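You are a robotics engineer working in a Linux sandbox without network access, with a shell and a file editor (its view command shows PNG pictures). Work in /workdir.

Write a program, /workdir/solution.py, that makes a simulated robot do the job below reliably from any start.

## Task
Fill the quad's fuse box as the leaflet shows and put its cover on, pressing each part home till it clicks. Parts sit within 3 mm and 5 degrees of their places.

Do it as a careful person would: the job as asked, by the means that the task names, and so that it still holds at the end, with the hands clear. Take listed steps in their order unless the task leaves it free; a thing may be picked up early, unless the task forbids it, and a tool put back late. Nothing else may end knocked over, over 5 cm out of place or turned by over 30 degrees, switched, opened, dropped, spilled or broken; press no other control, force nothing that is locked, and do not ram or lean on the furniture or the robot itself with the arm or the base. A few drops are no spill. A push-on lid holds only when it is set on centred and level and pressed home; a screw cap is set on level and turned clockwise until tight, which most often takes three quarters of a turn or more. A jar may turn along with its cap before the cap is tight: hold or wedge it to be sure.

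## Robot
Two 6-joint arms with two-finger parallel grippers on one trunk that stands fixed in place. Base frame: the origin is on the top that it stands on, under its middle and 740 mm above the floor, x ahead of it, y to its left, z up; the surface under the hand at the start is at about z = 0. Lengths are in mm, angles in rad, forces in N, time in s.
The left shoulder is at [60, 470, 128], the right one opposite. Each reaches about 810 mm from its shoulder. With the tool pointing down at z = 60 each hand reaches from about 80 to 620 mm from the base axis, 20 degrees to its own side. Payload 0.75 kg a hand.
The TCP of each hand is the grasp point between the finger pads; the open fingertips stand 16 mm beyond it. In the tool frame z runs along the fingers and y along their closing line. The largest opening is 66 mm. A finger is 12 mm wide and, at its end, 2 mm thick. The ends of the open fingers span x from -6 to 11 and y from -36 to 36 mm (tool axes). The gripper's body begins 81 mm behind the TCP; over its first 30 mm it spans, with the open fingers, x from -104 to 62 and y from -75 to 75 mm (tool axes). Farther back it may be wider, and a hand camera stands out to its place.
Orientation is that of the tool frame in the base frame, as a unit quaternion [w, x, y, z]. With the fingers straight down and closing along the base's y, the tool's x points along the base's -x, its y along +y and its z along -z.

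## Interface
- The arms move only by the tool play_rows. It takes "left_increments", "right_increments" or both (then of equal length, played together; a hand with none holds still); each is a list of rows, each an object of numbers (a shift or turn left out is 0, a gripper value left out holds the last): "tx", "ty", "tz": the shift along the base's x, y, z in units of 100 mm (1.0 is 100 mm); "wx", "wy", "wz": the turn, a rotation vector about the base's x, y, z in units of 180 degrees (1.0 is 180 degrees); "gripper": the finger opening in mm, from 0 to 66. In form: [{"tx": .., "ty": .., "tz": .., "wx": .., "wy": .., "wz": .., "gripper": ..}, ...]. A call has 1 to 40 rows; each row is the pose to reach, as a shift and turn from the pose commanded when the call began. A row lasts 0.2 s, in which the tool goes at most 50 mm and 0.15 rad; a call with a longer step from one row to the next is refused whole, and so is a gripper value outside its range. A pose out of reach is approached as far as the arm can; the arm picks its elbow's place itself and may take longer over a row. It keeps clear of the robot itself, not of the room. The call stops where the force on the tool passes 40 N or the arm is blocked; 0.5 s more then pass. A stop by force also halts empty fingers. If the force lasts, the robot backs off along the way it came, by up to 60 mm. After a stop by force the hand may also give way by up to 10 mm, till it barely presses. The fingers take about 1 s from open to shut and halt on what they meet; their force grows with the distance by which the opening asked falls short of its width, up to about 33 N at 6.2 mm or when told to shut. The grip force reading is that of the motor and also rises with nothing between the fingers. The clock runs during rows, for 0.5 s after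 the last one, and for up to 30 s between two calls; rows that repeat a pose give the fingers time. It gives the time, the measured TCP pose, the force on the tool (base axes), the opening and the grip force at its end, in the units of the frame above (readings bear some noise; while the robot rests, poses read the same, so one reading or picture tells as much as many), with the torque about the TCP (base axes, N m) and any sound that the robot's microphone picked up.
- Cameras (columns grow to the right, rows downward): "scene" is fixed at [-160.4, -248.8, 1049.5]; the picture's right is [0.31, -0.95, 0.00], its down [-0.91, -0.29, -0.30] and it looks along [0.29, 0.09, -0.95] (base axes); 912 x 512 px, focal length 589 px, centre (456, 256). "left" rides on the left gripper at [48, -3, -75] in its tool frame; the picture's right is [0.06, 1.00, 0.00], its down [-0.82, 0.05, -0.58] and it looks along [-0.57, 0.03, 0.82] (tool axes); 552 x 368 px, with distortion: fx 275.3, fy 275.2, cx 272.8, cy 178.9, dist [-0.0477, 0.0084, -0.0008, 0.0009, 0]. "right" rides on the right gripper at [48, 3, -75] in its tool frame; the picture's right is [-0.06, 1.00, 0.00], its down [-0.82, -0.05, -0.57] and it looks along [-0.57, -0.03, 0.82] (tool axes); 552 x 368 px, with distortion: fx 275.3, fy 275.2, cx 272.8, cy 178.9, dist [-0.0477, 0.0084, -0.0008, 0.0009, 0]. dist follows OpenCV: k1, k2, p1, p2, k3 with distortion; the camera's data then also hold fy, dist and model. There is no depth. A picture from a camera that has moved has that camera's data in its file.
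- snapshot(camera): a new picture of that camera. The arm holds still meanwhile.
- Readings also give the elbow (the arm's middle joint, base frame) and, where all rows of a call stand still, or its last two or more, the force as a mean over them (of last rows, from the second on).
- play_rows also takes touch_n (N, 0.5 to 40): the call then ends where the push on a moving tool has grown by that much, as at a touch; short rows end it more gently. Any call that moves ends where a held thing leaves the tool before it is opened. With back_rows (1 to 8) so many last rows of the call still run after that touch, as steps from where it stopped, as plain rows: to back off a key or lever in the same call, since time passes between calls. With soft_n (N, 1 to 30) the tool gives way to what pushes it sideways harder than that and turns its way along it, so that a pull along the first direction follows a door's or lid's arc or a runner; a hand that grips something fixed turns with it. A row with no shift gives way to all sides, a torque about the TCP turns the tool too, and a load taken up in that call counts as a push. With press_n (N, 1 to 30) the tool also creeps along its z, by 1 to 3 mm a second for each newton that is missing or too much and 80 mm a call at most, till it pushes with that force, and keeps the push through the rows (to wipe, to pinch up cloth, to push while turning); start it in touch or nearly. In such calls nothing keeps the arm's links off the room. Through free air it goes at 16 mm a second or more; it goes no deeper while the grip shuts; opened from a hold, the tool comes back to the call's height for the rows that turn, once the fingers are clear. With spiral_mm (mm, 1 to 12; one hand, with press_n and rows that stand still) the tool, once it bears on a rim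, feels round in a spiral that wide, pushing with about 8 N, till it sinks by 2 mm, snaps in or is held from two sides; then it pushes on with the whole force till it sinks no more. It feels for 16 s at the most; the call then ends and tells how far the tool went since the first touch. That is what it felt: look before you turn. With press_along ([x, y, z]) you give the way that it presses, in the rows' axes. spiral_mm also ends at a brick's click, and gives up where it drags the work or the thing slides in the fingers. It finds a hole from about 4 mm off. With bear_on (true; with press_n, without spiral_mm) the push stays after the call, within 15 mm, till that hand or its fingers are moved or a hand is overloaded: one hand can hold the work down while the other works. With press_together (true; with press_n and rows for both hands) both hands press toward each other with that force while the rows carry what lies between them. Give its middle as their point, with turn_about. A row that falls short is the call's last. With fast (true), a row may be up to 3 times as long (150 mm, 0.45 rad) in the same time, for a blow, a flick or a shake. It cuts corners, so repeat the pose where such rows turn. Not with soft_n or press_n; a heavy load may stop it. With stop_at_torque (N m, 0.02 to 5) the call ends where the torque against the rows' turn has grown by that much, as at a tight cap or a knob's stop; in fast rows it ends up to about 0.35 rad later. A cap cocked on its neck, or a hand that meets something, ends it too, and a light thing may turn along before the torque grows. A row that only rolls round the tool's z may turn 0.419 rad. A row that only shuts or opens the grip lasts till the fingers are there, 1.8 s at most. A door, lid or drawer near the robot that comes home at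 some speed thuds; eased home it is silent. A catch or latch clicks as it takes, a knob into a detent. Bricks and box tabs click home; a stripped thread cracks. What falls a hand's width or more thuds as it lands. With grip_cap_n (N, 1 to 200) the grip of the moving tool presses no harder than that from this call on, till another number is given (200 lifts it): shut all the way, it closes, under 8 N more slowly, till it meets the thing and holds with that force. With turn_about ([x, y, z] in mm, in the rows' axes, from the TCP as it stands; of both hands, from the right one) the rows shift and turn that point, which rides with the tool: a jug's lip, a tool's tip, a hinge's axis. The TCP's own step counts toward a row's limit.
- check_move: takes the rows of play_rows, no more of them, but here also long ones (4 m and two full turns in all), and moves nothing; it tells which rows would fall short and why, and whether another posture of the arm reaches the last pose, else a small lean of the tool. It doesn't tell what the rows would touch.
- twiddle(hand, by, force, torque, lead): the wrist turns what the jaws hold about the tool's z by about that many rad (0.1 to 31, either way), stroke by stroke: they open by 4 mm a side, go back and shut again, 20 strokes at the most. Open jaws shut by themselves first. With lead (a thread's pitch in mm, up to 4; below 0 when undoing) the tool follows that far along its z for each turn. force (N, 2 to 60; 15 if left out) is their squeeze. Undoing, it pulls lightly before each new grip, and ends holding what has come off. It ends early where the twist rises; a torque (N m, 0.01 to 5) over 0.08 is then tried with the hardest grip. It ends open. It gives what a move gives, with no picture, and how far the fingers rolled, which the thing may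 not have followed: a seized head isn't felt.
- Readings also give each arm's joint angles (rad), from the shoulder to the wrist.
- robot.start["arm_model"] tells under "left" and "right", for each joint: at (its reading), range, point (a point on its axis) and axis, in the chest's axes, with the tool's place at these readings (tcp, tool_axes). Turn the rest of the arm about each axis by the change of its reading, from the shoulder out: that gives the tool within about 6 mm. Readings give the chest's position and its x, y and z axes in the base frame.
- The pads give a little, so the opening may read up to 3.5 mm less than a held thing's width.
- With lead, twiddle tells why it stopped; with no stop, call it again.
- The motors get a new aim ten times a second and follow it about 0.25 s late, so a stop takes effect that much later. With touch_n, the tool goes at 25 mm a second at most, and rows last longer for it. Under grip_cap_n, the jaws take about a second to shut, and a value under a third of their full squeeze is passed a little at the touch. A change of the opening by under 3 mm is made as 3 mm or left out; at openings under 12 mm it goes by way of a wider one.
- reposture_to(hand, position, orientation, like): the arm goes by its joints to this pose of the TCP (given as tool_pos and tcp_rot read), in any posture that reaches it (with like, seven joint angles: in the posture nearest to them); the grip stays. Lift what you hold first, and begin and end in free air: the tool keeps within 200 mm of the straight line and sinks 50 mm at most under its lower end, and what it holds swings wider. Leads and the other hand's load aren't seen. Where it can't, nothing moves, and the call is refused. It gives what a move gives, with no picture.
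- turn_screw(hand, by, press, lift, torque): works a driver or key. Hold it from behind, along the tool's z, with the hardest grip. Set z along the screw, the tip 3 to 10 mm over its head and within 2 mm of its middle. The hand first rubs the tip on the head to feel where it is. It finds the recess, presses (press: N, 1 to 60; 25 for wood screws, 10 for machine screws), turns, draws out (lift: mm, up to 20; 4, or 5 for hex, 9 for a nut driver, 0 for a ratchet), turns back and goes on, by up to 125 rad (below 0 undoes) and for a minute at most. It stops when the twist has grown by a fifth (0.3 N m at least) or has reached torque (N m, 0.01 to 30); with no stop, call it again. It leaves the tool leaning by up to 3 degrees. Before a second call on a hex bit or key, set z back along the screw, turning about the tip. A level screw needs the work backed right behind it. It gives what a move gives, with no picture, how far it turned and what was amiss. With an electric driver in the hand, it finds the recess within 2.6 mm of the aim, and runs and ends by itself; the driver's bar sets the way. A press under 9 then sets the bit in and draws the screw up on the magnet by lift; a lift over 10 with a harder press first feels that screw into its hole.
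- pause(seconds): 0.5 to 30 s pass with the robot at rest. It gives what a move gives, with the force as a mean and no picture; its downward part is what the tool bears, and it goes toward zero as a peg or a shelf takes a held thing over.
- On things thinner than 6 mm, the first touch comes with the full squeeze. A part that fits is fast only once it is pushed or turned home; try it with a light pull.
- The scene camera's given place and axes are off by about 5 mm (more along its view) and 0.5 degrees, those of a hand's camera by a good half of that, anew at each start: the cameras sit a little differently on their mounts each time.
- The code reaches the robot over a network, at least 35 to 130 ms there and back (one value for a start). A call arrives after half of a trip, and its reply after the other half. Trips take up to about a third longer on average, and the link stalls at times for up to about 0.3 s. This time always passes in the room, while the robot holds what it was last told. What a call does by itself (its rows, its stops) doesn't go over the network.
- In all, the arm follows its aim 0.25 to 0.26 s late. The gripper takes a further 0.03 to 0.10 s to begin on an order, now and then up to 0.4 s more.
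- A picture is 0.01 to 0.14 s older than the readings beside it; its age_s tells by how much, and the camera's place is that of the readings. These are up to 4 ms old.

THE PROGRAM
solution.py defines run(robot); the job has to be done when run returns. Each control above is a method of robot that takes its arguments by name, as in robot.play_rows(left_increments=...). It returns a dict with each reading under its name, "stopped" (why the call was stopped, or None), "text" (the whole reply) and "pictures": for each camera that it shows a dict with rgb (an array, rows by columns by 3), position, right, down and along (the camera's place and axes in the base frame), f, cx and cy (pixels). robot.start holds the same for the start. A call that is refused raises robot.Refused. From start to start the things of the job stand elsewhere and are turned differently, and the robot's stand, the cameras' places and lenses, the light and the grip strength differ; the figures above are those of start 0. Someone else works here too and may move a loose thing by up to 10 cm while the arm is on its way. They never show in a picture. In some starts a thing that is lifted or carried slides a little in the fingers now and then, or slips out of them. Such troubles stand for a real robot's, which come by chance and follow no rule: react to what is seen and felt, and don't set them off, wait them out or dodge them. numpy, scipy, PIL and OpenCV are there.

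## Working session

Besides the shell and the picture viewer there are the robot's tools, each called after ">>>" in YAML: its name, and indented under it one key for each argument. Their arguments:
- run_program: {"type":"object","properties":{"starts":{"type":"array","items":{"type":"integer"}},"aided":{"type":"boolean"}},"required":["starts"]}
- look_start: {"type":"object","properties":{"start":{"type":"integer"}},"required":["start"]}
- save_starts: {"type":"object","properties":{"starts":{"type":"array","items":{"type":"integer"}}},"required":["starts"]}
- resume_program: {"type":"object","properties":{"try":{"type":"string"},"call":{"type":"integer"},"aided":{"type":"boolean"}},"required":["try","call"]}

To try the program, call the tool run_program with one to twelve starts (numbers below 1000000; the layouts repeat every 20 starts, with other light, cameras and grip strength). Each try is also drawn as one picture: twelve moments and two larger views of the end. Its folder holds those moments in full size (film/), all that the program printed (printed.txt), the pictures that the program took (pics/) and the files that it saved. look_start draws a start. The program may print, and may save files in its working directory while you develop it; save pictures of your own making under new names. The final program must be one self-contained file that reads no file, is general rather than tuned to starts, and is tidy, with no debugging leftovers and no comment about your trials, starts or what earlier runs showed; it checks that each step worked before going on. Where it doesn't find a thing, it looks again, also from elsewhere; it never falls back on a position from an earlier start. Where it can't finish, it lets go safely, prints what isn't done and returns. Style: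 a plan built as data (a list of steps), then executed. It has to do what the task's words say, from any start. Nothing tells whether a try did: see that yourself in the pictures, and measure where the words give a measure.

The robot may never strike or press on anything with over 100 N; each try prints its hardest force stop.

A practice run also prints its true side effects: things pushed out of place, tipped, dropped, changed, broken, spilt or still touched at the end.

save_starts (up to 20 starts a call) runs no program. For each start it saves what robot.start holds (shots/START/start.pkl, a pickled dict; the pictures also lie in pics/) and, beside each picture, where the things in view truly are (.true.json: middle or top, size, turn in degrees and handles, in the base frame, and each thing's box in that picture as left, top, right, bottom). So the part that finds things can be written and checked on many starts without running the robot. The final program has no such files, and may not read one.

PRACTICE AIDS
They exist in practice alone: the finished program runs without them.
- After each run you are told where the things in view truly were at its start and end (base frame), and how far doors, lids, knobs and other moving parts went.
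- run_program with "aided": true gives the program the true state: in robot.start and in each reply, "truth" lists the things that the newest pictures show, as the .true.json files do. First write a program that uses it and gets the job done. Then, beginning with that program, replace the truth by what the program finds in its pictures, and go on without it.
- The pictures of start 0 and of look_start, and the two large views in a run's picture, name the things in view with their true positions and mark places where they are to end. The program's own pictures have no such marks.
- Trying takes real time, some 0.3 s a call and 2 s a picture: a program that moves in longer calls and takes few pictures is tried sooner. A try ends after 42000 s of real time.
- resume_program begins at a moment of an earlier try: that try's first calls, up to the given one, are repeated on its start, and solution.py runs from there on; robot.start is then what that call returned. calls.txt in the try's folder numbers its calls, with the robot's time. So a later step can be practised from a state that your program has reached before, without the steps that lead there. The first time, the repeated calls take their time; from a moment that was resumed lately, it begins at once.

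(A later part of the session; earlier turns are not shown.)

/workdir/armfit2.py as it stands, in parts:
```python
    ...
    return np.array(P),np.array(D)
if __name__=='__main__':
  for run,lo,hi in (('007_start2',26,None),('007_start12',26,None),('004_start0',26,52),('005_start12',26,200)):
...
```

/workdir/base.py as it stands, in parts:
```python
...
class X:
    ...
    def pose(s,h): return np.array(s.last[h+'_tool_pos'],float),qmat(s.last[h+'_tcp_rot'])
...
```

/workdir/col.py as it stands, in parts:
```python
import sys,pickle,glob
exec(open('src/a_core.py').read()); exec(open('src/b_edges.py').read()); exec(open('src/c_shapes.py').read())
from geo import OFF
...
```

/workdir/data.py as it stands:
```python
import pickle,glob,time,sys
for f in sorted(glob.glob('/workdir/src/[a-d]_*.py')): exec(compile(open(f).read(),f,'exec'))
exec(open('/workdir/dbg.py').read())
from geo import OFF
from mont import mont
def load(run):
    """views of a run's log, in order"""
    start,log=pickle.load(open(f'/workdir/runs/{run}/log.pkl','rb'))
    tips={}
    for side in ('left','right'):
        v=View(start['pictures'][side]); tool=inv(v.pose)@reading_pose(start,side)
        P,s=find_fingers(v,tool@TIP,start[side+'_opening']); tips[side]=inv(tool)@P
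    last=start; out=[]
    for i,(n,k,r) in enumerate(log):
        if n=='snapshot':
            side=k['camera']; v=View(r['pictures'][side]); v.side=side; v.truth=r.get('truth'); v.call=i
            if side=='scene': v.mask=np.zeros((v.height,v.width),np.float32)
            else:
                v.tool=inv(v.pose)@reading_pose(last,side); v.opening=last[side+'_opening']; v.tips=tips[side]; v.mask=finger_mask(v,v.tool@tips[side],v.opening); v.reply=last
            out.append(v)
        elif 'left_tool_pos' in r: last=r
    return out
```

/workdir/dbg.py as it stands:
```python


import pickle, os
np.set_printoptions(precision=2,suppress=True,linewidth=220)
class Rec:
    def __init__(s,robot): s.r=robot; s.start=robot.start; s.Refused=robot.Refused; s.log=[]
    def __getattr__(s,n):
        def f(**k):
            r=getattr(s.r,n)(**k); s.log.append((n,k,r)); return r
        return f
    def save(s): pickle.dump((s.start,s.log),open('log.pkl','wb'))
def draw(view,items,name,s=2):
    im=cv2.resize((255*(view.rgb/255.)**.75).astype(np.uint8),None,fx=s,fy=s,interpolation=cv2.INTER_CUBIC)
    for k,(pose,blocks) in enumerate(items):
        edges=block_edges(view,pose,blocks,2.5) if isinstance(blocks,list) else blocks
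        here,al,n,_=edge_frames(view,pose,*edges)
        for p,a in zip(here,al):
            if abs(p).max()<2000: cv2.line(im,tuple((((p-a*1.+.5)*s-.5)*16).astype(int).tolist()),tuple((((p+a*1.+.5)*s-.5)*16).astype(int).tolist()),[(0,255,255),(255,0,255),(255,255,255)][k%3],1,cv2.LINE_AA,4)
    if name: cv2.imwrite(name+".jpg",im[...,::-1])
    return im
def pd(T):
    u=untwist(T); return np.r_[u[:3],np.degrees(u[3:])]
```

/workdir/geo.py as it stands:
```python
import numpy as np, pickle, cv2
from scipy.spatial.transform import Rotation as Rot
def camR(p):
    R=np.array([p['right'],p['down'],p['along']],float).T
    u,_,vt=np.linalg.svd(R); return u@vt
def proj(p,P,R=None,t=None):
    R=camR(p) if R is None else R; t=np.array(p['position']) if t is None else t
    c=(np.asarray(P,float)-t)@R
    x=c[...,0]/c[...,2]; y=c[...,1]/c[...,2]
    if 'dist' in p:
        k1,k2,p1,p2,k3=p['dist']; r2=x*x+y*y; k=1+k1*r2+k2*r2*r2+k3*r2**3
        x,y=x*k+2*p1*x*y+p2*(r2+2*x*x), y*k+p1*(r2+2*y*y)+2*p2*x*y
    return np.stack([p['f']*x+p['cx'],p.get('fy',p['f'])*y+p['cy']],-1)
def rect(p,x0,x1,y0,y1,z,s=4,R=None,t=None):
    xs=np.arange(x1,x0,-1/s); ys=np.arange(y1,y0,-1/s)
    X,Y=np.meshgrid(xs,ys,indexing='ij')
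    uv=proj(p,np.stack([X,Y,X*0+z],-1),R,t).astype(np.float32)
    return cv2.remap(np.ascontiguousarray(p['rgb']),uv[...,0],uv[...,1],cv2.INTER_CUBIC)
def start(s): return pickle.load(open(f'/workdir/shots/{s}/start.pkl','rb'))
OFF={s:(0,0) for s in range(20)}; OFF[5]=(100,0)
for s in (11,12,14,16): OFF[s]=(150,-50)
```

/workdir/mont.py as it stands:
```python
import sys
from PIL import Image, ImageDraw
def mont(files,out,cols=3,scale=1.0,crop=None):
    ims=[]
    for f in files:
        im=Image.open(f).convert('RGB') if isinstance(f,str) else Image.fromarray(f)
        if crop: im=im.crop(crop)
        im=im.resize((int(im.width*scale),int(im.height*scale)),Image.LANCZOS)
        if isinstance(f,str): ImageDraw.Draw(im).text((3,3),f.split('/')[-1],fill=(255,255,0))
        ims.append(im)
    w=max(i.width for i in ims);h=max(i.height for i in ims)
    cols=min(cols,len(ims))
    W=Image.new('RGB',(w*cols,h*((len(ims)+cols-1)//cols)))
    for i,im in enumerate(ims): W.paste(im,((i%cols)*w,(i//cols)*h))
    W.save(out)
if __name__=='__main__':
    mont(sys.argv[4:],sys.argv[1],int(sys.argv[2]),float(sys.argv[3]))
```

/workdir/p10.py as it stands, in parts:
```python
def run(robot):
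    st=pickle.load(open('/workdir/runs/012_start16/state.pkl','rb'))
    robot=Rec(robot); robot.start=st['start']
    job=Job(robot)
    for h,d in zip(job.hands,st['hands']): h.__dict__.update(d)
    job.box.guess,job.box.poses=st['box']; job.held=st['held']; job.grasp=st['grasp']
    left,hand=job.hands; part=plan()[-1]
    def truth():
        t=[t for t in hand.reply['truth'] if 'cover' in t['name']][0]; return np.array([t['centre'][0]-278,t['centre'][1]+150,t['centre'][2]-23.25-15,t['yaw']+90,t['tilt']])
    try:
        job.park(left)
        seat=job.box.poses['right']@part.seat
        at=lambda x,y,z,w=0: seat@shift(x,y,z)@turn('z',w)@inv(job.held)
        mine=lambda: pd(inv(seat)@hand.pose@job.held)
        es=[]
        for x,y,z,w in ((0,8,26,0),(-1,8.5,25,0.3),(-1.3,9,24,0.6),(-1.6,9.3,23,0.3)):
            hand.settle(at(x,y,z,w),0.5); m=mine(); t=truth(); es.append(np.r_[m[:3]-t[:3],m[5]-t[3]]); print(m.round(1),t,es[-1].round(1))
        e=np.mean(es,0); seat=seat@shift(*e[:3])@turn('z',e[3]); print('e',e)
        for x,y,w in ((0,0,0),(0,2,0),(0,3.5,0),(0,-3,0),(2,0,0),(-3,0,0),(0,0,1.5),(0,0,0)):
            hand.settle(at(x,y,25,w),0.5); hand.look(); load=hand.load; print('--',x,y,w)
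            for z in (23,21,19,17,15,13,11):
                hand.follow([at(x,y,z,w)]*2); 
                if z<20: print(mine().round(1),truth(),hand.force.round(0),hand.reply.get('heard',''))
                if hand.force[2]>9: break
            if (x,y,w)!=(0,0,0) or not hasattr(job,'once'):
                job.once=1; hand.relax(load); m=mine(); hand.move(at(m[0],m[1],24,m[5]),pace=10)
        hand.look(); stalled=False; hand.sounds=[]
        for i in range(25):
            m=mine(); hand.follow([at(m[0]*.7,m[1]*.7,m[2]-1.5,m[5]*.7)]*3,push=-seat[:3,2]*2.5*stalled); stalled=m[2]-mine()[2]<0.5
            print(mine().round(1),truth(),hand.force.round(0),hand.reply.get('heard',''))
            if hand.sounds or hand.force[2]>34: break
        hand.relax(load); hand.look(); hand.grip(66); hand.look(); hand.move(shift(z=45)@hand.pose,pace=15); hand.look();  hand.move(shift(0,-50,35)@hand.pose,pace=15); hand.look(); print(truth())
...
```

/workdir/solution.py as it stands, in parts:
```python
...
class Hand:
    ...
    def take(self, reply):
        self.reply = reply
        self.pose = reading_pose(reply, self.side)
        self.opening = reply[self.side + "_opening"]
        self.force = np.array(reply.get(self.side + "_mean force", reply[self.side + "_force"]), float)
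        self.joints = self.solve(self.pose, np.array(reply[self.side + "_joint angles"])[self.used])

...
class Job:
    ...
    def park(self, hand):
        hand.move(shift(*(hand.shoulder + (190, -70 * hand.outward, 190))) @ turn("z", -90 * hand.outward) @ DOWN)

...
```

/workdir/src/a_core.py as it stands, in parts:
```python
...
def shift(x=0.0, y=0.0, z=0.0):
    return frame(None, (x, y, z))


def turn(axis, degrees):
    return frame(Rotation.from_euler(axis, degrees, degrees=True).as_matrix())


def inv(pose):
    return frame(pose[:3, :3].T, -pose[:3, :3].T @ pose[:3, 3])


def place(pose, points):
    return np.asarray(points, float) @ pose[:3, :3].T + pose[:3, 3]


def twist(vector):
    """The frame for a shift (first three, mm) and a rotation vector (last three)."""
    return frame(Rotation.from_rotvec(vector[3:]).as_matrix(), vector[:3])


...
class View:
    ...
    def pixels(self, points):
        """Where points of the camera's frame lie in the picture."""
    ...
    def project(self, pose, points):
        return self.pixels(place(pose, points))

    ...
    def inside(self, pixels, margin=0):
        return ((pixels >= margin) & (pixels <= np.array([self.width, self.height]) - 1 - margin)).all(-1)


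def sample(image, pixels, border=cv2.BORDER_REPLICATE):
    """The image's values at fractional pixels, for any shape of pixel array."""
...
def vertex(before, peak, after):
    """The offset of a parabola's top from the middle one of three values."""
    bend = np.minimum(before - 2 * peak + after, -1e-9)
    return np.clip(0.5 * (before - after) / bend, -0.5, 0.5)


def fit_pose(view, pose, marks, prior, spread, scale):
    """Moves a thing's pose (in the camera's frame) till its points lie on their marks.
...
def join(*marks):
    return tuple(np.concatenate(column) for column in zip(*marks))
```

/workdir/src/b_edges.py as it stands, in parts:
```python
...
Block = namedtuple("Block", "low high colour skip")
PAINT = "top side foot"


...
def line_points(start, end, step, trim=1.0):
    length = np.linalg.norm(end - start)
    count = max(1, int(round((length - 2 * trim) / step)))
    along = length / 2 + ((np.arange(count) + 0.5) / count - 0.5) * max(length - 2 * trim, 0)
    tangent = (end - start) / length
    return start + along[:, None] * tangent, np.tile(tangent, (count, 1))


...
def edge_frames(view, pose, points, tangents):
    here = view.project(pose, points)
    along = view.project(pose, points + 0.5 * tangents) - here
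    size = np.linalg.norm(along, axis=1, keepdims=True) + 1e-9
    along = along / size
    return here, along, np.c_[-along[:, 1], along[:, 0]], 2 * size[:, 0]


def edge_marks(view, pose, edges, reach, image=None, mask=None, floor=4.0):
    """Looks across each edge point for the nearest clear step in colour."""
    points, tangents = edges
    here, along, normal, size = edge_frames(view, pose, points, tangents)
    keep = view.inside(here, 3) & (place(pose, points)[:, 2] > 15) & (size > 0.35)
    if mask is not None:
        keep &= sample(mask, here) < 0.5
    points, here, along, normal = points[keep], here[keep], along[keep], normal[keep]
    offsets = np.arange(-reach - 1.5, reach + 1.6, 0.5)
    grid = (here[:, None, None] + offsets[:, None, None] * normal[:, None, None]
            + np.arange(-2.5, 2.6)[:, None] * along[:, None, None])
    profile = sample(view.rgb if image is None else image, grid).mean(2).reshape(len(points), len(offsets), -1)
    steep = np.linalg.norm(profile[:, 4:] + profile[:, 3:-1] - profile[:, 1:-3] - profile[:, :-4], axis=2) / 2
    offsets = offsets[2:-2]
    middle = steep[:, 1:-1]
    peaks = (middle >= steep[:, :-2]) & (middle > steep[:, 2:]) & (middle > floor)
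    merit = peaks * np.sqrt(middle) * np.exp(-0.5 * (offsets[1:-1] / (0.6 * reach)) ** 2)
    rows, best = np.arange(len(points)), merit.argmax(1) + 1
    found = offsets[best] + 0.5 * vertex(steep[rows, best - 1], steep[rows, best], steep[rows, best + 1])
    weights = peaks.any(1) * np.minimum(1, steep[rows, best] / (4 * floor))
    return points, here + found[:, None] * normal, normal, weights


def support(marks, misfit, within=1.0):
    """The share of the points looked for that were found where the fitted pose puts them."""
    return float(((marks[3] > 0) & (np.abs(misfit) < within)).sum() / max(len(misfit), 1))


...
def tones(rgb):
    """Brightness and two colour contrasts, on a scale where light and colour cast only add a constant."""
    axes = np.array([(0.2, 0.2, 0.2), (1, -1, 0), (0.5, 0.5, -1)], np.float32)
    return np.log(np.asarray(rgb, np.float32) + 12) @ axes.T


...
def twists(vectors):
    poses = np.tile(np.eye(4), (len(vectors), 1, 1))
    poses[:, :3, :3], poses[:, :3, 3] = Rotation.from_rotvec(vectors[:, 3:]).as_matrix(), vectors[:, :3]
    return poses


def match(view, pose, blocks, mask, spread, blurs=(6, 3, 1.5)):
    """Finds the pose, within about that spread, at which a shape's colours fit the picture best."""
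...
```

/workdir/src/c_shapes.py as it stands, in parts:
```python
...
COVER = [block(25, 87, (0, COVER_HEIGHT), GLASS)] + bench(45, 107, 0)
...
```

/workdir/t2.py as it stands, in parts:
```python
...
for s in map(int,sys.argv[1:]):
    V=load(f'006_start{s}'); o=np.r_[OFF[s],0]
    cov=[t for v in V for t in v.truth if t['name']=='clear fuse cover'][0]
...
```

```bash
cd /workdir; sed -n '433,435p' runs/012_start16/calls.txt; python - <<'E'
s=open('p10.py').read()
s=s.replace("robot=Rec(robot); robot.start=st['start']","now=robot.start; robot=Rec(robot); robot.start=st['start']")
s=s.replace("h.__dict__.update(d)","h.__dict__.update(d); h.take(now); h.command=h.joints; h.slack=np.zeros(6)")
s=s.replace("        job.park(left)\n","")
s=s.replace("((0,8,26,0),(-1,8.5,25,0.3),(-1.3,9,24,0.6),(-1.6,9.3,23,0.3))","((-1.5,9,60,0),(-1.5,9.5,45,0.3),(-1.3,9,36,0.6),(-1.6,9.3,33,0.3),(-2,9.8,31,-.3))")
s=s.replace("e=np.mean(es,0)","e=np.mean(es[2:],0)")
s=s.replace("                if hand.force[2]>9: break","                assert not hand.reply['stopped']\n                if hand.force[2]>9: break")
s=s.replace("print(m.round(1),t,es[-1].round(1))","print(m.round(1),t,es[-1].round(1)); assert not hand.reply['stopped']")
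open('p10.py','w').write(s)
E
cat src/[a-e]_*.py dbg.py dev.py p10.py > solution.py
```

```text
433 497.0 s play_rows
434 497.0 s snapshot
435 501.4 s play_rows
```

>>> resume_program:
  try: "012_start16"
  call: 434
  aided: true

```text
start 16: the program ran to its end; ended at 622 s after 132 calls; force stops 0; side effects: none; picture: runs/014_start16/film.png
truly, at the start (base frame, mm): yellow maxi fuse middle [278.0, 50.0, 23.0], turned -90.0 degrees; green maxi fuse middle [278.0, 170.0, 23.0], turned -90.0 degrees; orange maxi fuse middle [278.0, 10.0, 23.0], turned -90.0 degrees; red maxi fuse middle [278.0, 90.0, 23.0], turned -90.0 degrees; blue maxi fuse middle [278.0, 210.0, 23.0], turned -90.0 degrees; cube relay middle [253.0, -331.0, 26.0], turned -90.0 degrees; cube relay middle [253.0, -389.0, 26.0], turned -90.0 degrees; clear fuse cover middle [318.0, -385.0, 23.0], turned -93.0 degrees; white maxi fuse middle [278.0, 130.0, 23.0], turned -90.0 degrees; fuse box leaflet middle [515.0, -390.0, 133.0], turned -85.0 degrees
truly, at the end (base frame, mm): yellow maxi fuse middle [278.0, -97.0, 38.0], turned -90.0 degrees; green maxi fuse middle [277.0, -151.0, 38.0], turned -90.0 degrees; orange maxi fuse middle [279.0, -133.0, 38.0], turned -90.0 degrees; red maxi fuse middle [278.0, -79.0, 38.0], turned -90.0 degrees; blue maxi fuse middle [278.0, -115.0, 38.0], turned -90.0 degrees; cube relay middle [278.0, -180.0, 41.0], turned -90.0 degrees; cube relay middle [278.0, -213.0, 41.0], turned -90.0 degrees; clear fuse cover middle [278.0, -150.0, 40.0], turned -90.0 degrees; fuse box leaflet middle [515.0, -390.0, 133.0], turned -85.0 degrees; white maxi fuse middle [278.0, 130.0, 23.0], turned -90.0 degrees
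 0 0
[ 1.  -1.2 18.2 -0.2 -0.2  0.1] [ 1.   -1.   18.75  1.    0.  ] [1. 2. 1.] 
[-0.6  0.3 17.7  0.1  0.   0. ] [-1.    0.   17.75  1.    0.  ] [1. 1. 1.] 
[-0.2  0.7 16.6  0.3 -0.2  0.1] [ 0.    1.   16.75  1.    0.  ] [1. 1. 6.] 
[-0.1 -0.3 12.7  0.1  0.1 -0.3] [ 0.    0.   12.75  0.    0.  ] [1. 1. 2.] 
[ 0.2 -0.3 11.2 -0.2  0.  -0.3] [ 0.    0.   11.75  0.    1.  ] [1. 1. 1.] 
[ 0.1 -0.3  9.3 -0.1 -0.1 -0.4] [0.   0.   9.75 0.   0.  ] [1. 1. 2.] 
[ 0.3 -0.3  8.   0.1 -0.1 -0.3] [0.   0.   7.75 0.   0.  ] [1. 1. 2.] 
[ 0.  -0.4  6.2  0.1  0.1 -0.3] [0.   0.   6.75 0.   0.  ] [0. 1. 2.] 
[ 0.3 -0.4  3.8  0.1  0.1 -0.3] [0.   0.   3.75 0.   0.  ] [-1.  1.  3.] 
[ 0.2  0.1  3.   0.1  0.2 -0.3] [0.   0.   3.75 0.   0.  ] [-1. -0.  3.] 
[ 0.2  0.1  2.9  0.1  0.1 -0.3] [0.   0.   3.75 0.   0.  ] [ 0. -1.  6.] 
[ 0.2  0.1  2.7  0.1  0.1 -0.3] [0.   0.   2.75 0.   0.  ] [-1. -3. 11.] 
[ 0.3 -0.4  1.7 -0.1 -0.4 -0.4] [0.   0.   1.75 0.   0.  ] [-0. -4. 18.] snap
[0.   0.   1.75 0.   0.  ]
```

```bash
cd /workdir; cat runs/014_start16/printed.txt | cut -c1-130 | tr -s ' '
```

```text
[-1.8 9.3 59. 0.2 -0. 0.3] [ 0. 0. 66.75 0. 1. ] [-1.8 9.3 -7.7 0.3]
[-2.1 9.8 45.1 -0.1 -0.4 0.3] [ 0. 1. 52.75 -1. 2. ] [-2.1 8.8 -7.6 1.3]
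[-1.9 6.8 35.8 -0.4 0.3 0.8] [ 0. -2. 43.75 0. 1. ] [-1.9 8.8 -7.9 0.8]
[-1.5 8.4 33.2 -0. 0. 0.2] [ 0. 0. 40.75 -1. 1. ] [-1.5 8.4 -7.5 1.2]
[-2.3 9.5 30.8 -0.1 0.1 -0.3] [ 0. 1. 38.75 -1. 1. ] [-2.3 8.5 -8. 0.7]
e [-1.9 8.56 -7.8 0.91]
-- 0 0 0
[ 0.3 0. 19.5 -0. 0.2 0.1] [ 0. 0. 19.75 0. 1. ] [1. 1. 2.] 
[-0.3 -0. 17.5 -0. 0.2 0.1] [ 0. 0. 17.75 0. 1. ] [1. 0. 1.] 
[-0.7 -0.1 14.8 -0. -0.3 -0.2] [-1. 0. 14.75 0. 1. ] [1. 0. 1.] 
[-0.1 0. 12.6 0.1 0. 0.1] [ 0. 0. 12.75 0. 1. ] [-2. -1. -1.] 
[ 0.6 0.5 11.5 0.1 0. -0.2] [ 0. 1. 11.75 0. 1. ] [-2. -1. -0.] 
-- 0 2 0
[-0.1 1.7 19.5 -0.2 0.2 -0.1] [ 0. 2. 19.75 0. 1. ] [1. 1. 1.] 
[-0. 1.1 15. -0. 0.2 -0.1] [ 0. 1. 14.75 0. 1. ] [-0. 1. 3.] 
[ 0.2 1. 14.9 -0.2 0. -0.2] [ 0. 1. 14.75 0. 1. ] [-1. -4. -0.] 
[-0.1 1.2 14.7 -0.1 -0.1 0.1] [ 0. 1. 14.75 0. 2. ] [-1. -4. 3.] 
[-0.1 1.4 12. -0. 0. -0.2] [ 0. 2. 11.75 0. 3. ] [-1. -5. 6.] 
-- 0 3.5 0
[ 0.4 3. 18.2 -0.1 -0.1 0.3] [ 0. 4. 18.75 1. 3. ] [1. 2. 2.] 
[-0.3 2.5 16.4 0.1 0.2 -0.2] [ 0. 3. 16.75 0. 3. ] [0. 1. 1.] 
[-0.1 2.3 14.6 -0.3 -0.1 -0.2] [ 0. 3. 14.75 0. 4. ] [-2. -3. -1.] 
[ 0.1 4.5 14.2 0.3 -0.2 -0. ] [ 0. 5. 13.75 0. 3. ] [0. 1. 2.] 
[ 0. 4.6 14. 0.5 0. -0.2] [ 0. 5. 13.75 0. 3. ] [-0. 1. 6.] 
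-- 0 -3 0
[ 0.6 -2.9 20. 0.1 -0.3 -0.1] [ 1. -3. 19.75 0. 1. ] [ 2. -0. 4.] 
[-1.1 -2.7 17.5 -0. 0.2 -0.2] [-1. -3. 17.75 0. 0. ] [ 2. -1. 5.] 
[-0.2 -3.2 15.7 0.1 -0.1 0.2] [ 0. -3. 15.75 1. 2. ] [-0. -0. 7.] 
[ 0.2 -3.7 13.1 -0. 0. -0.2] [ 0. -4. 12.75 0. 4. ] [-1. 0. 6.] 
[-0. -2.9 10. -0.2 -0.1 -0.2] [ 0. -3. 9.75 0. 5. ] [-0. -0. 11.] 
-- 2 0 0
[ 1.9 1.3 19.6 0.1 -0.2 0.3] [ 2. 1. 19.75 1. 1. ] [2. 2. 5.] 
[ 2. 1.3 18.1 0.4 -0.2 0.2] [ 2. 1. 17.75 1. 0. ] [ 1. 1. 14.] 
-- -3 0 0
[-3.1 -0.1 18.4 -0.1 0.2 0.3] [-3. 0. 18.75 1. 0. ] [-1. -1. 2.] 
[-2.8 1.5 17.9 0.2 0.1 0.2] [-3. 1. 17.75 1. 0. ] [ 1. -1. 5.] 
[-2.4 1.9 17.5 0.3 -0.6 -0.2] [-3. 2. 17.75 0. 1. ] [ 0. 0. 14.] 
-- 0 0 1.5
[-0.3 0.1 18.9 0.1 0. 1.5] [ 0. 0. 18.75 2. 0. ] [1. 0. 1.] 
[-0.6 -0.2 18.3 0.1 0. 1.5] [ 0. 0. 18.75 2. 0. ] [-0. -0. 4.] 
[-0.4 -0. 17.9 0.1 0. 1.5] [ 0. 0. 17.75 2. 0. ] [-2. -2. 13.] 
-- 0 0 0
[ 1. -1.2 18.2 -0.2 -0.2 0.1] [ 1. -1. 18.75 1. 0. ] [1. 2. 1.] 
[-0.6 0.3 17.7 0.1 0. 0. ] [-1. 0. 17.75 1. 0. ] [1. 1. 1.] 
[-0.2 0.7 16.6 0.3 -0.2 0.1] [ 0. 1. 16.75 1. 0. ] [1. 1. 6.] 
[-0.1 -0.3 12.7 0.1 0.1 -0.3] [ 0. 0. 12.75 0. 0. ] [1. 1. 2.] 
[ 0.2 -0.3 11.2 -0.2 0. -0.3] [ 0. 0. 11.75 0. 1. ] [1. 1. 1.] 
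[ 0.1 -0.3 9.3 -0.1 -0.1 -0.4] [0. 0. 9.75 0. 0. ] [1. 1. 2.] 
[ 0.3 -0.3 8. 0.1 -0.1 -0.3] [0. 0. 7.75 0. 0. ] [1. 1. 2.] 
[ 0. -0.4 6.2 0.1 0.1 -0.3] [0. 0. 6.75 0. 0. ] [0. 1. 2.] 
[ 0.3 -0.4 3.8 0.1 0.1 -0.3] [0. 0. 3.75 0. 0. ] [-1. 1. 3.] 
[ 0.2 0.1 3. 0.1 0.2 -0.3] [0. 0. 3.75 0. 0. ] [-1. -0. 3.] 
[ 0.2 0.1 2.9 0.1 0.1 -0.3] [0. 0. 3.75 0. 0. ] [ 0. -1. 6.] 
[ 0.2 0.1 2.7 0.1 0.1 -0.3] [0. 0. 2.75 0. 0. ] [-1. -3. 11.] 
[ 0.3 -0.4 1.7 -0.1 -0.4 -0.4] [0. 0. 1.75 0. 0. ] [-0. -4. 18.] snap
[0. 0. 1.75 0. 0. ]
 
```

```bash
cd /workdir; cat > t4.py <<'E'
from data import *
ims=[]
for s in (1,2,3,4,5,6,7,8,9,11,14,16):
    vs=load(f'006_start{s}')
    best=None
    for v in vs:
        if v.side=='scene' or not v.truth: continue
        t=[t for t in v.truth if 'cover' in t['name']]
        if not t: continue
        d=np.linalg.norm(np.array(t[0]['centre'])-v.pose[:3,3])
        if best is None or d<best[0]: best=(d,v)
    v=best[1]; print(s,v.call,round(best[0]),end='; ')
    T=tones(cv2.GaussianBlur(v.rgb,(0,0),1.0)); red=T[...,1]-0.45*T[...,2]; red=red-cv2.GaussianBlur(red,(0,0),4)
    ims.append(np.hstack([v.rgb[:300,170:370].astype(np.uint8),np.repeat(np.clip(100+red*3000,0,255)[:300,170:370,None],3,2).astype(np.uint8)]))
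mont(ims,'v/m1.png',4,0.9)
E
python t4.py
```

```text
1 45 167; 2 45 167; 3 45 168; 4 45 167; 5 39 162; 6 45 167; 7 45 168; 8 45 168; 9 45 168; 11 39 167; 14 39 166; 16 39 160; 
```

View /workdir/v/m1.png

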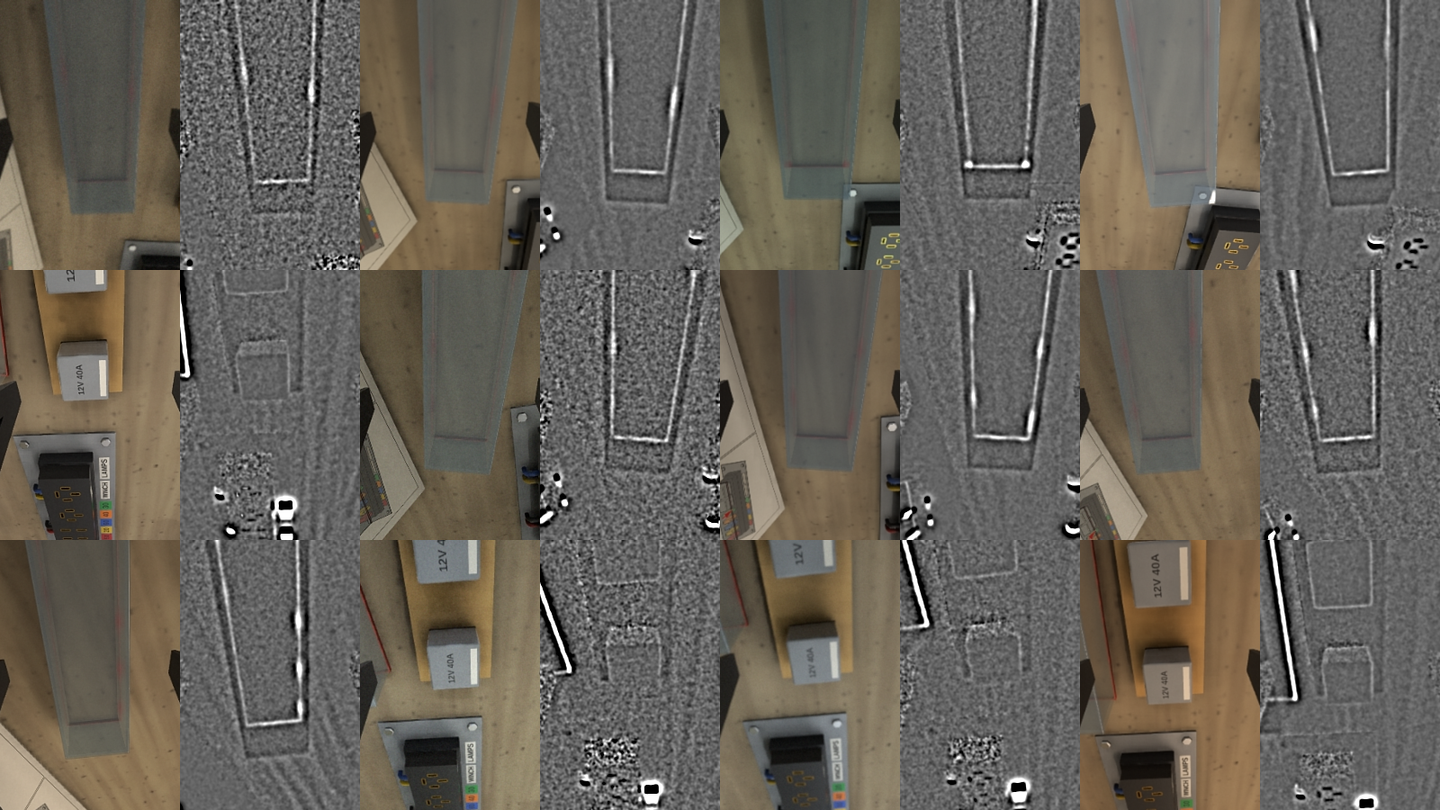

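```bash
cd /workdir; python - <<'E'
s=open('src/b_edges.py').read()
a=s.index("def edge_marks"); b=s.index("def support")
s=s[:a]+'''def edge_marks(view, pose, edges, reach, mask=None, floor=4.0, red=False):
    """Looks across each edge point for the nearest clear step in colour, or for a thin red line."""
    points, tangents = edges
    here, along, normal, size = edge_frames(view, pose, points, tangents)
    keep = view.inside(here, 3) & (place(pose, points)[:, 2] > 15) & (size > 0.35)
    if mask is not None:
        keep &= sample(mask, here) < 0.5
    points, here, along, normal = points[keep], here[keep], along[keep], normal[keep]
    offsets = np.arange(-reach - 0.5, reach + 0.6, 0.5)
    span = np.arange(-5.5, 5.6) if red else np.arange(-2.5, 2.6)

    def profile(across):
        grid = here[:, None, None] + (offsets + across)[:, None, None] * normal[:, None, None]
        return sample(view.rgb, grid + span[:, None] * along[:, None, None]).mean(2)

    if red:
        steep = ((profile(-1) + profile(0) + profile(1)) / 3 - (profile(-4) + profile(4)) / 2) @ REDNESS
    else:
        steep = np.linalg.norm(profile(1) + profile(0.5) - profile(-0.5) - profile(-1), axis=2) / 2
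    middle = steep[:, 1:-1]
    peaks = (middle >= steep[:, :-2]) & (middle > steep[:, 2:]) & (middle > floor)
    merit = peaks * np.sqrt(np.abs(middle)) * np.exp(-0.5 * (offsets[1:-1] / (0.6 * reach)) ** 2)
    rows, best = np.arange(len(points)), merit.argmax(1) + 1
    found = offsets[best] + 0.5 * vertex(steep[rows, best - 1], steep[rows, best], steep[rows, best + 1])
    weights = peaks.any(1) * np.clip(steep[rows, best] / (4 * floor), 0, 1)
    return points, here + found[:, None] * normal, normal, weights


'''+s[b:]
s=s.replace('PAINT = "top side foot"','PAINT = "top side foot"\nREDNESS = np.array([0.775, -1.225, 0.45], np.float32)')
open('src/b_edges.py','w').write(s)
E
cat > t5.py <<'E'
from data import *
def loadr(run,base):
    start,log=pickle.load(open(f'/workdir/runs/{run}/log.pkl','rb'))
    return load(run)
def ring(x,y,z,step=3):
    c=np.array([(x,y,z),(-x,y,z),(-x,-y,z),(x,-y,z)],float)
    return join(*[line_points(c[i],c[i-1],step,2.5) for i in range(4)])
def cover_track(v,pose,mask,spread,rim=(24.2,86.2,1),top=(25,87,46.5),reaches=(6,4,2.5),prior=None):
    prior=pose if prior is None else prior
    for reach in reaches:
        a=edge_marks(v,pose,ring(*top),reach,mask,2.0); b=edge_marks(v,pose,ring(*rim),reach,None,0.6,True)
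        pose,mis,doubt=fit_pose(v,pose,join(a,b),prior,spread,reach/3)
    n=len(a[0]); return pose,support(a,mis[:n]),support(b,mis[n:]),doubt,(a,b,mis)
if __name__=='__main__':
    st=pickle.load(open('runs/012_start16/state.pkl','rb')); held=st['held']; grasp=st['grasp']
    vs=[v for v in load('012_start16') if v.side=='right' and v.call>20 and v.call<27]+load('014_start16')
    ims=[]
    guess=held@shift(0,-8,6)
    for v in vs[:-2]:
        best=None
        for dy in (-8,0,8):
          for dz in (-4,0,4):
            for p in (-4,0,4):
                r=cover_track(v,v.tool@inv(grasp)@shift(0,dy,dz+32)@turn('x',p)@shift(z=-32),None,(2,10,10,.1,.02,.02))
                if best is None or r[1]+r[2]>best[1]+best[2]: best=r
        P,s1,s2,d,(a,b,mis)=best
        print(v.call,pd(grasp@inv(v.tool)@P),round(s1,2),round(s2,2),d[:3].round(2))
        ims.append(draw(v,[(P,ring(25,87,46.5)),(P,ring(24.2,86.2,1))],None)[:660,240:800])
    mont([ims[0],ims[2],ims[-2]],'v/m1.png',3,0.9)
E
python t5.py
```

```text
22 [-1.39  3.18  1.96 -4.67  0.89 -0.39] 0.79 0.89 [0.03 0.24 0.05]
25 [-1.43  3.98  1.6  -4.69  1.04 -0.41] 0.92 0.54 [0.03 0.21 0.05]
24 [-0.38  2.16  4.98 -3.13  0.4  -0.14] 0.64 0.29 [0.07 0.23 0.06]
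35 [ 0.86 -1.44  4.78 -2.73 -0.51  0.04] 0.67 0.25 [0.07 0.23 0.07]
47 [-0.25  1.17  5.   -5.85  0.77 -0.03] 0.63 0.28 [0.07 0.22 0.06]
62 [-0.09 10.17  3.91 -6.04  0.32 -0.06] 0.64 0.26 [0.07 0.24 0.06]
73 [-0.12  5.46  5.44  2.81  0.93  0.13] 0.69 0.33 [0.06 0.19 0.07]
85 [-0.29  2.2   3.73 -1.89  1.94  0.55] 0.76 0.39 [0.05 0.21 0.07]
98 [-1.65  6.78  4.32 -4.41  3.83 -0.68] 0.63 0.4 [0.04 0.27 0.06]
107 [-0.24 -0.39  5.89 -2.84  1.39 -0.02] 0.7 0.27 [0.07 0.21 0.06]
115 [-0.65 -4.18  5.25 -2.77  1.44  0.23] 0.67 0.36 [0.05 0.26 0.07]
125 [-1.71 -8.04  6.32 -2.85  3.49 -0.04] 0.56 0.34 [0.05 0.22 0.07]
127 [-0.75 -9.58  4.65 -4.87  1.71 -0.56] 0.83 0.1 [0.08 0.29 0.06]
```

View /workdir/v/m1.png

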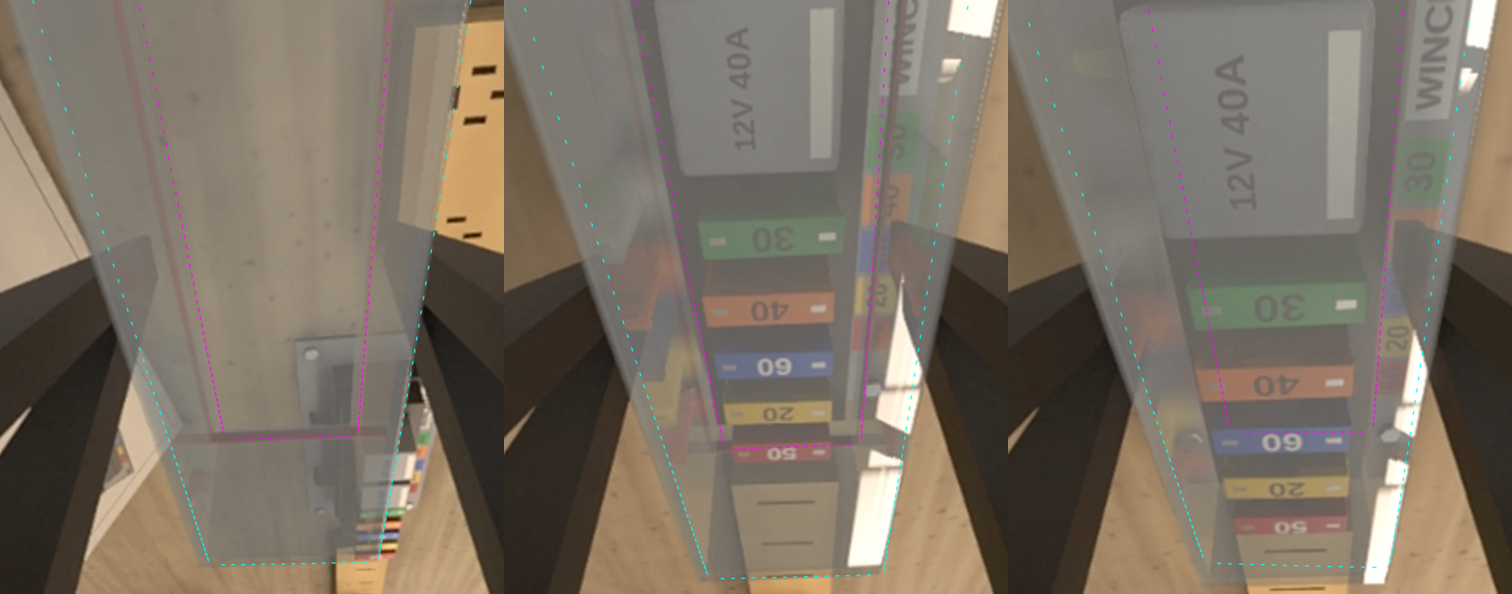

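```bash
cd /workdir; cat > t6.py <<'E'
from t5 import *
st=pickle.load(open('runs/012_start16/state.pkl','rb')); held=st['held']; grasp=st['grasp']
vs=[v for v in load('012_start16') if v.side=='right' and v.call>16 and v.call<27]+load('014_start16')
v=vs[1]
best=None
for dy in (0,4,8,12):
  for dz in (4,6,8,10,12):
    for p in (-6,-4,-2,0):
        r=cover_track(v,v.tool@inv(grasp)@shift(0,dy,dz+32)@turn('x',p)@shift(z=-32),None,(2,10,10,.1,.02,.02))
        if best is None or r[1]+r[2]>best[1]+best[2]: best=r
P,s1,s2,d,(a,b,mis)=best; print(pd(grasp@inv(v.tool)@P),s1,s2)
# profiles across the side and far edges in the cover's frame
for nm,z,xs in (('top',46.5,np.arange(21,28,.5)),('rim',1,np.arange(21,28,.5))):
  for sx in (-1,1):
    ys=np.arange(-35,-10,.5)
    pts=np.stack(np.meshgrid(sx*xs,ys,[z],indexing='ij'),-1)[:,:,0]
    c=sample(v.rgb,v.project(P,pts)).mean(1); print(nm,sx,(c.mean(1) if nm=='top' else c@REDNESS).round(1))
for rim in [(x,y,z) for x in (24,24.5,25) for y in (86,87) for z in (0,1,2)]:
    r=cover_track(v,P,None,(2,10,10,.1,.02,.02),rim); a,b,mis=r[4]; w=np.r_[a[3],b[3]]>0
    print(rim,pd(grasp@inv(v.tool)@r[0]),round(r[1],2),round(r[2],2),np.minimum(np.abs(mis[w]),1).mean().round(3))
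mont([draw(v,[(P,ring(25,87,46.5)),(P,ring(24.2,86.2,1))],None,3)[:1000,360:1200]],'v/m1.png',3,0.9)
E
python t6.py
```

```text
[-1.02  6.23  3.34 -7.21  1.48  0.02] 0.7454545454545455 0.7619047619047619
top -1 [92.5 91.5 91.2 91.  90.6 90.1 88.6 83.2 68.6 57.  56.9 54.7 54.  55.1]
top 1 [90.5 89.9 89.4 89.3 89.2 88.1 87.8 87.1 88.1 82.5 71.4 66.5 62.1 63. ]
rim -1 [ 1.   0.7  0.4  1.2  3.5  7.7 11.3 11.   6.5  2.6  1.1  1.   1.2  1.3]
rim 1 [ 1.8  1.8  1.7  1.8  1.8  1.7  1.4  0.9  0.3  0.4  2.3  5.9  9.3 10.7]
(24, 86, 0) [-1.33  7.72  3.18 -7.32  1.95 -0.  ] 0.71 0.73 0.48
(24, 86, 1) [-1.16  5.62  3.55 -7.    1.73 -0.05] 0.75 0.85 0.416
(24, 86, 2) [-1.08  5.14  3.32 -7.21  1.55 -0.  ] 0.66 0.77 0.467
(24, 87, 0) [-1.28  5.76  3.61 -6.96  1.92 -0.05] 0.74 0.9 0.433
(24, 87, 1) [-1.18  4.63  3.62 -6.84  1.74 -0.1 ] 0.7 0.91 0.441
(24, 87, 2) [-1.07  4.3   3.47 -7.4   1.56  0.02] 0.66 0.78 0.449
(24.5, 86, 0) [-0.97  9.11  2.64 -7.69  1.26  0.13] 0.76 0.78 0.433
(24.5, 86, 1) [-0.79  6.8   3.1  -7.29  1.07  0.06] 0.74 0.67 0.481
(24.5, 86, 2) [-0.58  4.53  3.5  -7.    0.81 -0.01] 0.64 0.56 0.502
(24.5, 87, 0) [-0.96  7.22  2.98 -7.26  1.29  0.03] 0.72 0.77 0.432
(24.5, 87, 1) [-0.77  5.85  3.29 -7.37  1.1   0.07] 0.65 0.66 0.497
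(24.5, 87, 2) [-0.61  4.46  3.39 -7.43  0.84  0.08] 0.7 0.57 0.469
(25, 86, 0) [-0.62 10.23  2.13 -7.9   0.58  0.25] 0.75 0.64 0.442
(25, 86, 1) [-0.28  6.26  3.35 -7.14  0.38  0.07] 0.76 0.57 0.401
(25, 86, 2) [ 0.24  1.88  5.34 -6.73  0.26  0.03] 0.66 0.64 0.438
(25, 87, 0) [-0.5   6.97  3.06 -7.18  0.61  0.06] 0.76 0.57 0.446
(25, 87, 1) [-0.23  3.93  3.86 -6.63  0.33 -0.01] 0.7 0.57 0.429
(25, 87, 2) [ 0.36 -1.37  6.24 -5.99  0.22 -0.09] 0.56 0.71 0.448
```

View /workdir/v/m1.png

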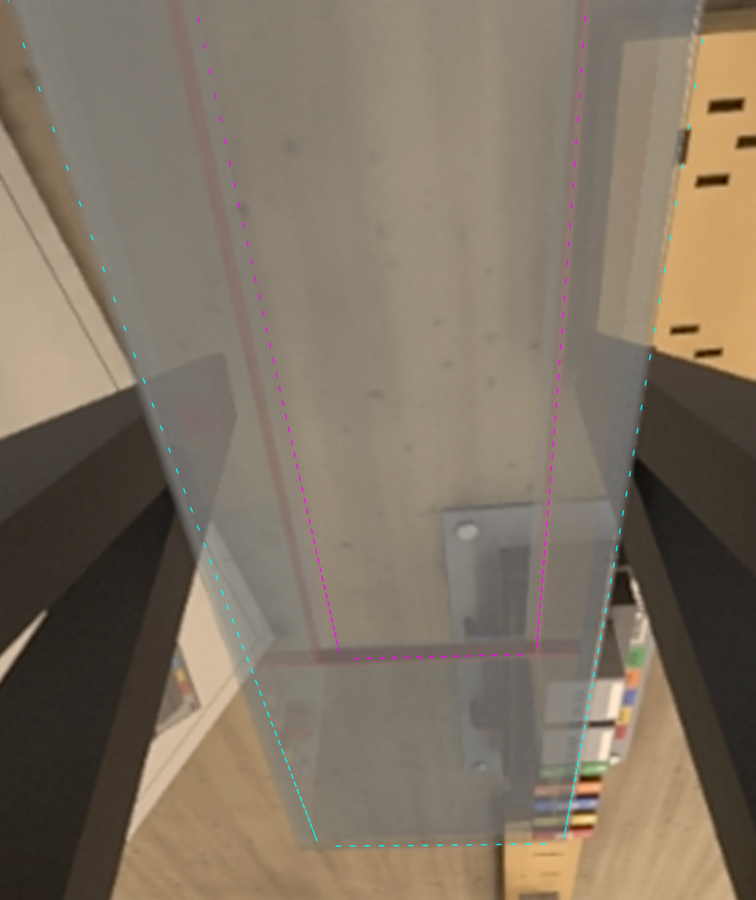

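```bash
cd /workdir; cat > t6.py <<'E'
from t5 import *
def climb(pose,spread,scorers):
    dice, spread = np.random.default_rng(0), np.asarray(spread, float)
    mean, scatter = np.zeros(6), np.eye(6)
    for scorer in scorers:
        for _ in range(6):
            tries = np.r_[[mean], dice.multivariate_normal(mean, scatter, 800)]
            scores = scorer(pose @ twists(tries * spread))
            elite = tries[np.argsort(0.002 * (tries ** 2).sum(1) - scores)[:50]]
            scatter = 0.25 * scatter + 0.75 * (elite - mean).T @ (elite - mean) / len(elite)
            mean, score = elite.mean(0), scores.max()
        scatter = scatter + 0.003 * np.eye(6)
    return pose @ twist(mean * spread), float(score)
def rim_search(v,pose,spread,rim):
    red=v.rgb@REDNESS; ridge=cv2.GaussianBlur(red,(0,0),1.5)-cv2.GaussianBlur(red,(0,0),5)
    ridge=np.clip(ridge/v.rgb.mean()*60,-1,1)
    pts=ring(*rim,4)[0]; pts=np.r_[pts,np.repeat(pts[np.abs(pts[:,1])>85],1,0)]
    pts=pts[v.inside(v.project(pose,pts),8)]
    def scorer(s):
        im=cv2.GaussianBlur(np.maximum(ridge,0),(0,0),s)*max(1,s/2)
        return lambda poses: sample(im,v.pixels(np.einsum('nij,mj->nmi',poses[:,:3,:3],pts)+poses[:,None,:3,3]),cv2.BORDER_CONSTANT).mean(1)
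    return climb(pose,spread,[scorer(s) for s in (8,4,1.5)])
if __name__=='__main__':
    st=pickle.load(open('runs/012_start16/state.pkl','rb')); held=st['held']; grasp=st['grasp']
    vs=[v for v in load('012_start16') if v.side=='right' and v.call>16 and v.call<27]+load('014_start16')
    v=vs[1]
    P,s=rim_search(v,v.tool@inv(grasp),(1.5,10,8,.1,.02,.02),(24.5,86.5,1)); print(pd(grasp@inv(v.tool)@P),s)
    out=[]
    for rim in [(x,y,z) for x in (24,24.5,25,25.5,26) for y in (86,87,88) for z in (0,1,2)]:
        Q=rim_search(v,P,(1,4,4,.03,.01,.01),rim)[0]
        r=cover_track(v,Q,None,(2,10,10,.1,.02,.02),rim,reaches=(8,6,4,2.5)); a,b,mis=r[4]; w=np.r_[a[3],b[3]]>0
        out.append((np.minimum(np.abs(mis[w]),1).mean().round(3),rim,pd(grasp@inv(v.tool)@r[0]),round(r[1],2),round(r[2],2),r[0]))
    out.sort(key=lambda o:o[0])
    for o in out[:8]: print(*o[:5])
    P=out[0][5]
    mont([draw(v,[(P,ring(25,87,46.5)),(P,ring(*out[0][1]))],None,3)[:1000,360:1200]],'v/m1.png',3,0.8)
E
python t6.py
```

```text
[ 0.42 -5.99 10.96 -5.45 -0.13 -0.4 ] 0.9173128008842468
0.294 (25.5, 86, 1) [ 0.59 -1.69  6.38 -4.72 -0.09 -0.43] 0.71 1.0
0.311 (24, 86, 2) [  0.29 -10.06  12.24  -4.39  -0.51  -0.34] 0.49 1.0
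0.314 (25.5, 88, 1) [ 0.57 -3.81  6.5  -4.8  -0.07 -0.46] 0.77 1.0
0.316 (25.5, 87, 1) [ 0.58 -2.74  6.45 -4.71 -0.08 -0.43] 0.62 1.0
0.317 (24.5, 88, 0) [ 0.34 -9.43 12.21 -4.43 -0.59 -0.33] 0.47 1.0
0.35 (25.5, 87, 2) [ 0.45 -2.87  6.19 -5.19  0.24 -0.65] 0.85 0.89
0.351 (24, 88, 0) [  0.32 -11.64  14.39  -4.53   0.24  -0.41] 0.4 1.0
0.356 (24, 87, 2) [  0.3  -11.2   12.51  -4.44  -0.28  -0.31] 0.52 1.0
```

View /workdir/v/m1.png

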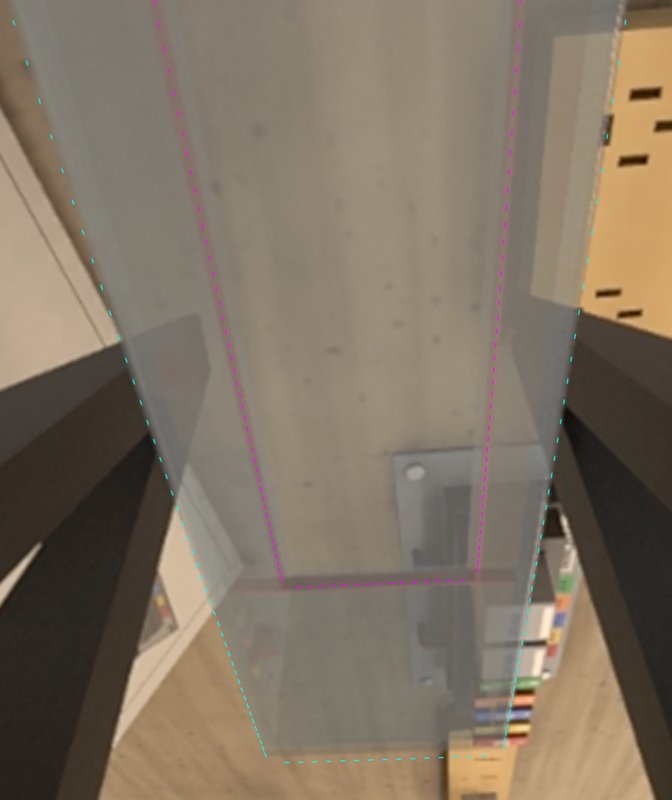

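```bash
cd /workdir; cat > t7.py <<'E'
from t6 import *
st=pickle.load(open('runs/012_start16/state.pkl','rb')); held=st['held']; grasp=st['grasp']
vs=[v for v in load('012_start16') if v.side=='right' and v.call>16 and v.call<27]
sets=[(vs[1],vs[1].tool@inv(grasp)),(vs[0],vs[0].tool@inv(grasp))]
for s in (1,2,3,4,6,7,8,9):
    v=[v for v in load(f'006_start{s}') if v.call==45][0]; t=[t for t in v.truth if 'cover' in t['name']][0]
    G=inv(v.pose)@shift(*t['centre'][:2],0)@turn('z',t['yaw']+90)
    sets.append((v,match(v,G,COVER,v.mask,(15,15,10,.06,.06,.08))[0]))
for v,G in sets:
    out=[]
    for rim in [(x,y,1) for x in (25,25.25,25.5,25.75,26,26.25,26.5) for y in (86,86.5,87,87.5,88,88.5,89,90)]:
        if rim[1]==86: Q=rim_search(v,G,(3,8,6,.07,.02,.03),(rim[0],87.5,1))[0]
        r=cover_track(v,Q,None,(2,10,10,.1,.02,.02),rim,reaches=(5,4,2.5)); a,b,mis=r[4]; w=np.r_[a[3],b[3]]>0
        out.append((np.where(w,np.minimum(np.abs(mis),1),1).mean().round(3),rim,pd(inv(G)@r[0]).round(1),round(r[1],2),round(r[2],2),r[0]))
    out.sort(key=lambda o:o[0])
    for o in out[:2]: print(*o[:5])
    print()
E
python t7.py | grep .
```

```text
0.23 (25.5, 90, 1) [ 0.6 -5.8  6.7 -4.5 -0.1 -0.4] 0.87 1.0
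0.244 (25.5, 89, 1) [ 0.6 -4.8  6.6 -4.7 -0.1 -0.4] 0.83 1.0
0.297 (25.75, 90, 1) [ 1.  -3.6 11.7 -5.6 -1.  -1.4] 0.92 1.0
0.337 (26, 90, 1) [ 1.  -3.7 10.8 -4.9 -1.  -1.3] 0.82 0.95
0.325 (25.75, 89, 1) [ 0.4  5.7 -5.5  3.1  0.  -0.2] 0.94 0.96
0.336 (25.5, 88.5, 1) [ 0.3  5.5 -5.1  3.2  0.1 -0.1] 0.94 0.97
0.162 (25.25, 89, 1) [-1.3  2.7 -3.7  3.6  1.5 -0.5] 1.0 1.0
0.165 (25.25, 88.5, 1) [-1.3  2.8 -3.8  3.9  1.5 -0.5] 1.0 1.0
0.239 (25, 88, 1) [-1.5 -1.  -1.7  5.9  2.4  0.1] 0.96 0.99
0.251 (25, 88.5, 1) [-1.5 -1.1 -1.6  5.7  2.4  0.1] 0.95 1.0
0.178 (25.5, 89, 1) [ 0.5 -0.3 -1.2  3.  -0.8  0.2] 0.98 0.96
0.18 (25.5, 88.5, 1) [ 0.5 -0.  -1.2  3.2 -0.8  0.2] 0.99 0.97
0.221 (25.5, 89, 1) [ 0.1 -4.1  0.2  4.2  0.5 -0.1] 1.0 0.98
0.227 (25.5, 88.5, 1) [ 0.1 -3.8  0.2  4.3  0.5 -0.1] 0.98 0.97
0.2 (25.25, 88.5, 1) [-1.6  2.3 -2.1  2.5  1.9 -0.3] 0.97 1.0
0.208 (25.25, 89, 1) [-1.6  2.2 -1.9  2.2  1.9 -0.3] 0.97 1.0
0.253 (25.25, 88.5, 1) [ 0.2 -1.6 -0.3  3.4 -0.3 -0. ] 0.98 0.99
0.253 (25.5, 88.5, 1) [ 0.3 -1.1 -0.7  3.1 -0.4 -0. ] 0.95 0.93
0.233 (25.5, 88, 1) [ 0.7  9.8 -2.9  4.4 -0.8  0.2] 0.96 1.0
0.237 (25.5, 88.5, 1) [ 0.7 10.2 -2.9  3.9 -0.7  0.2] 0.97 1.0
```

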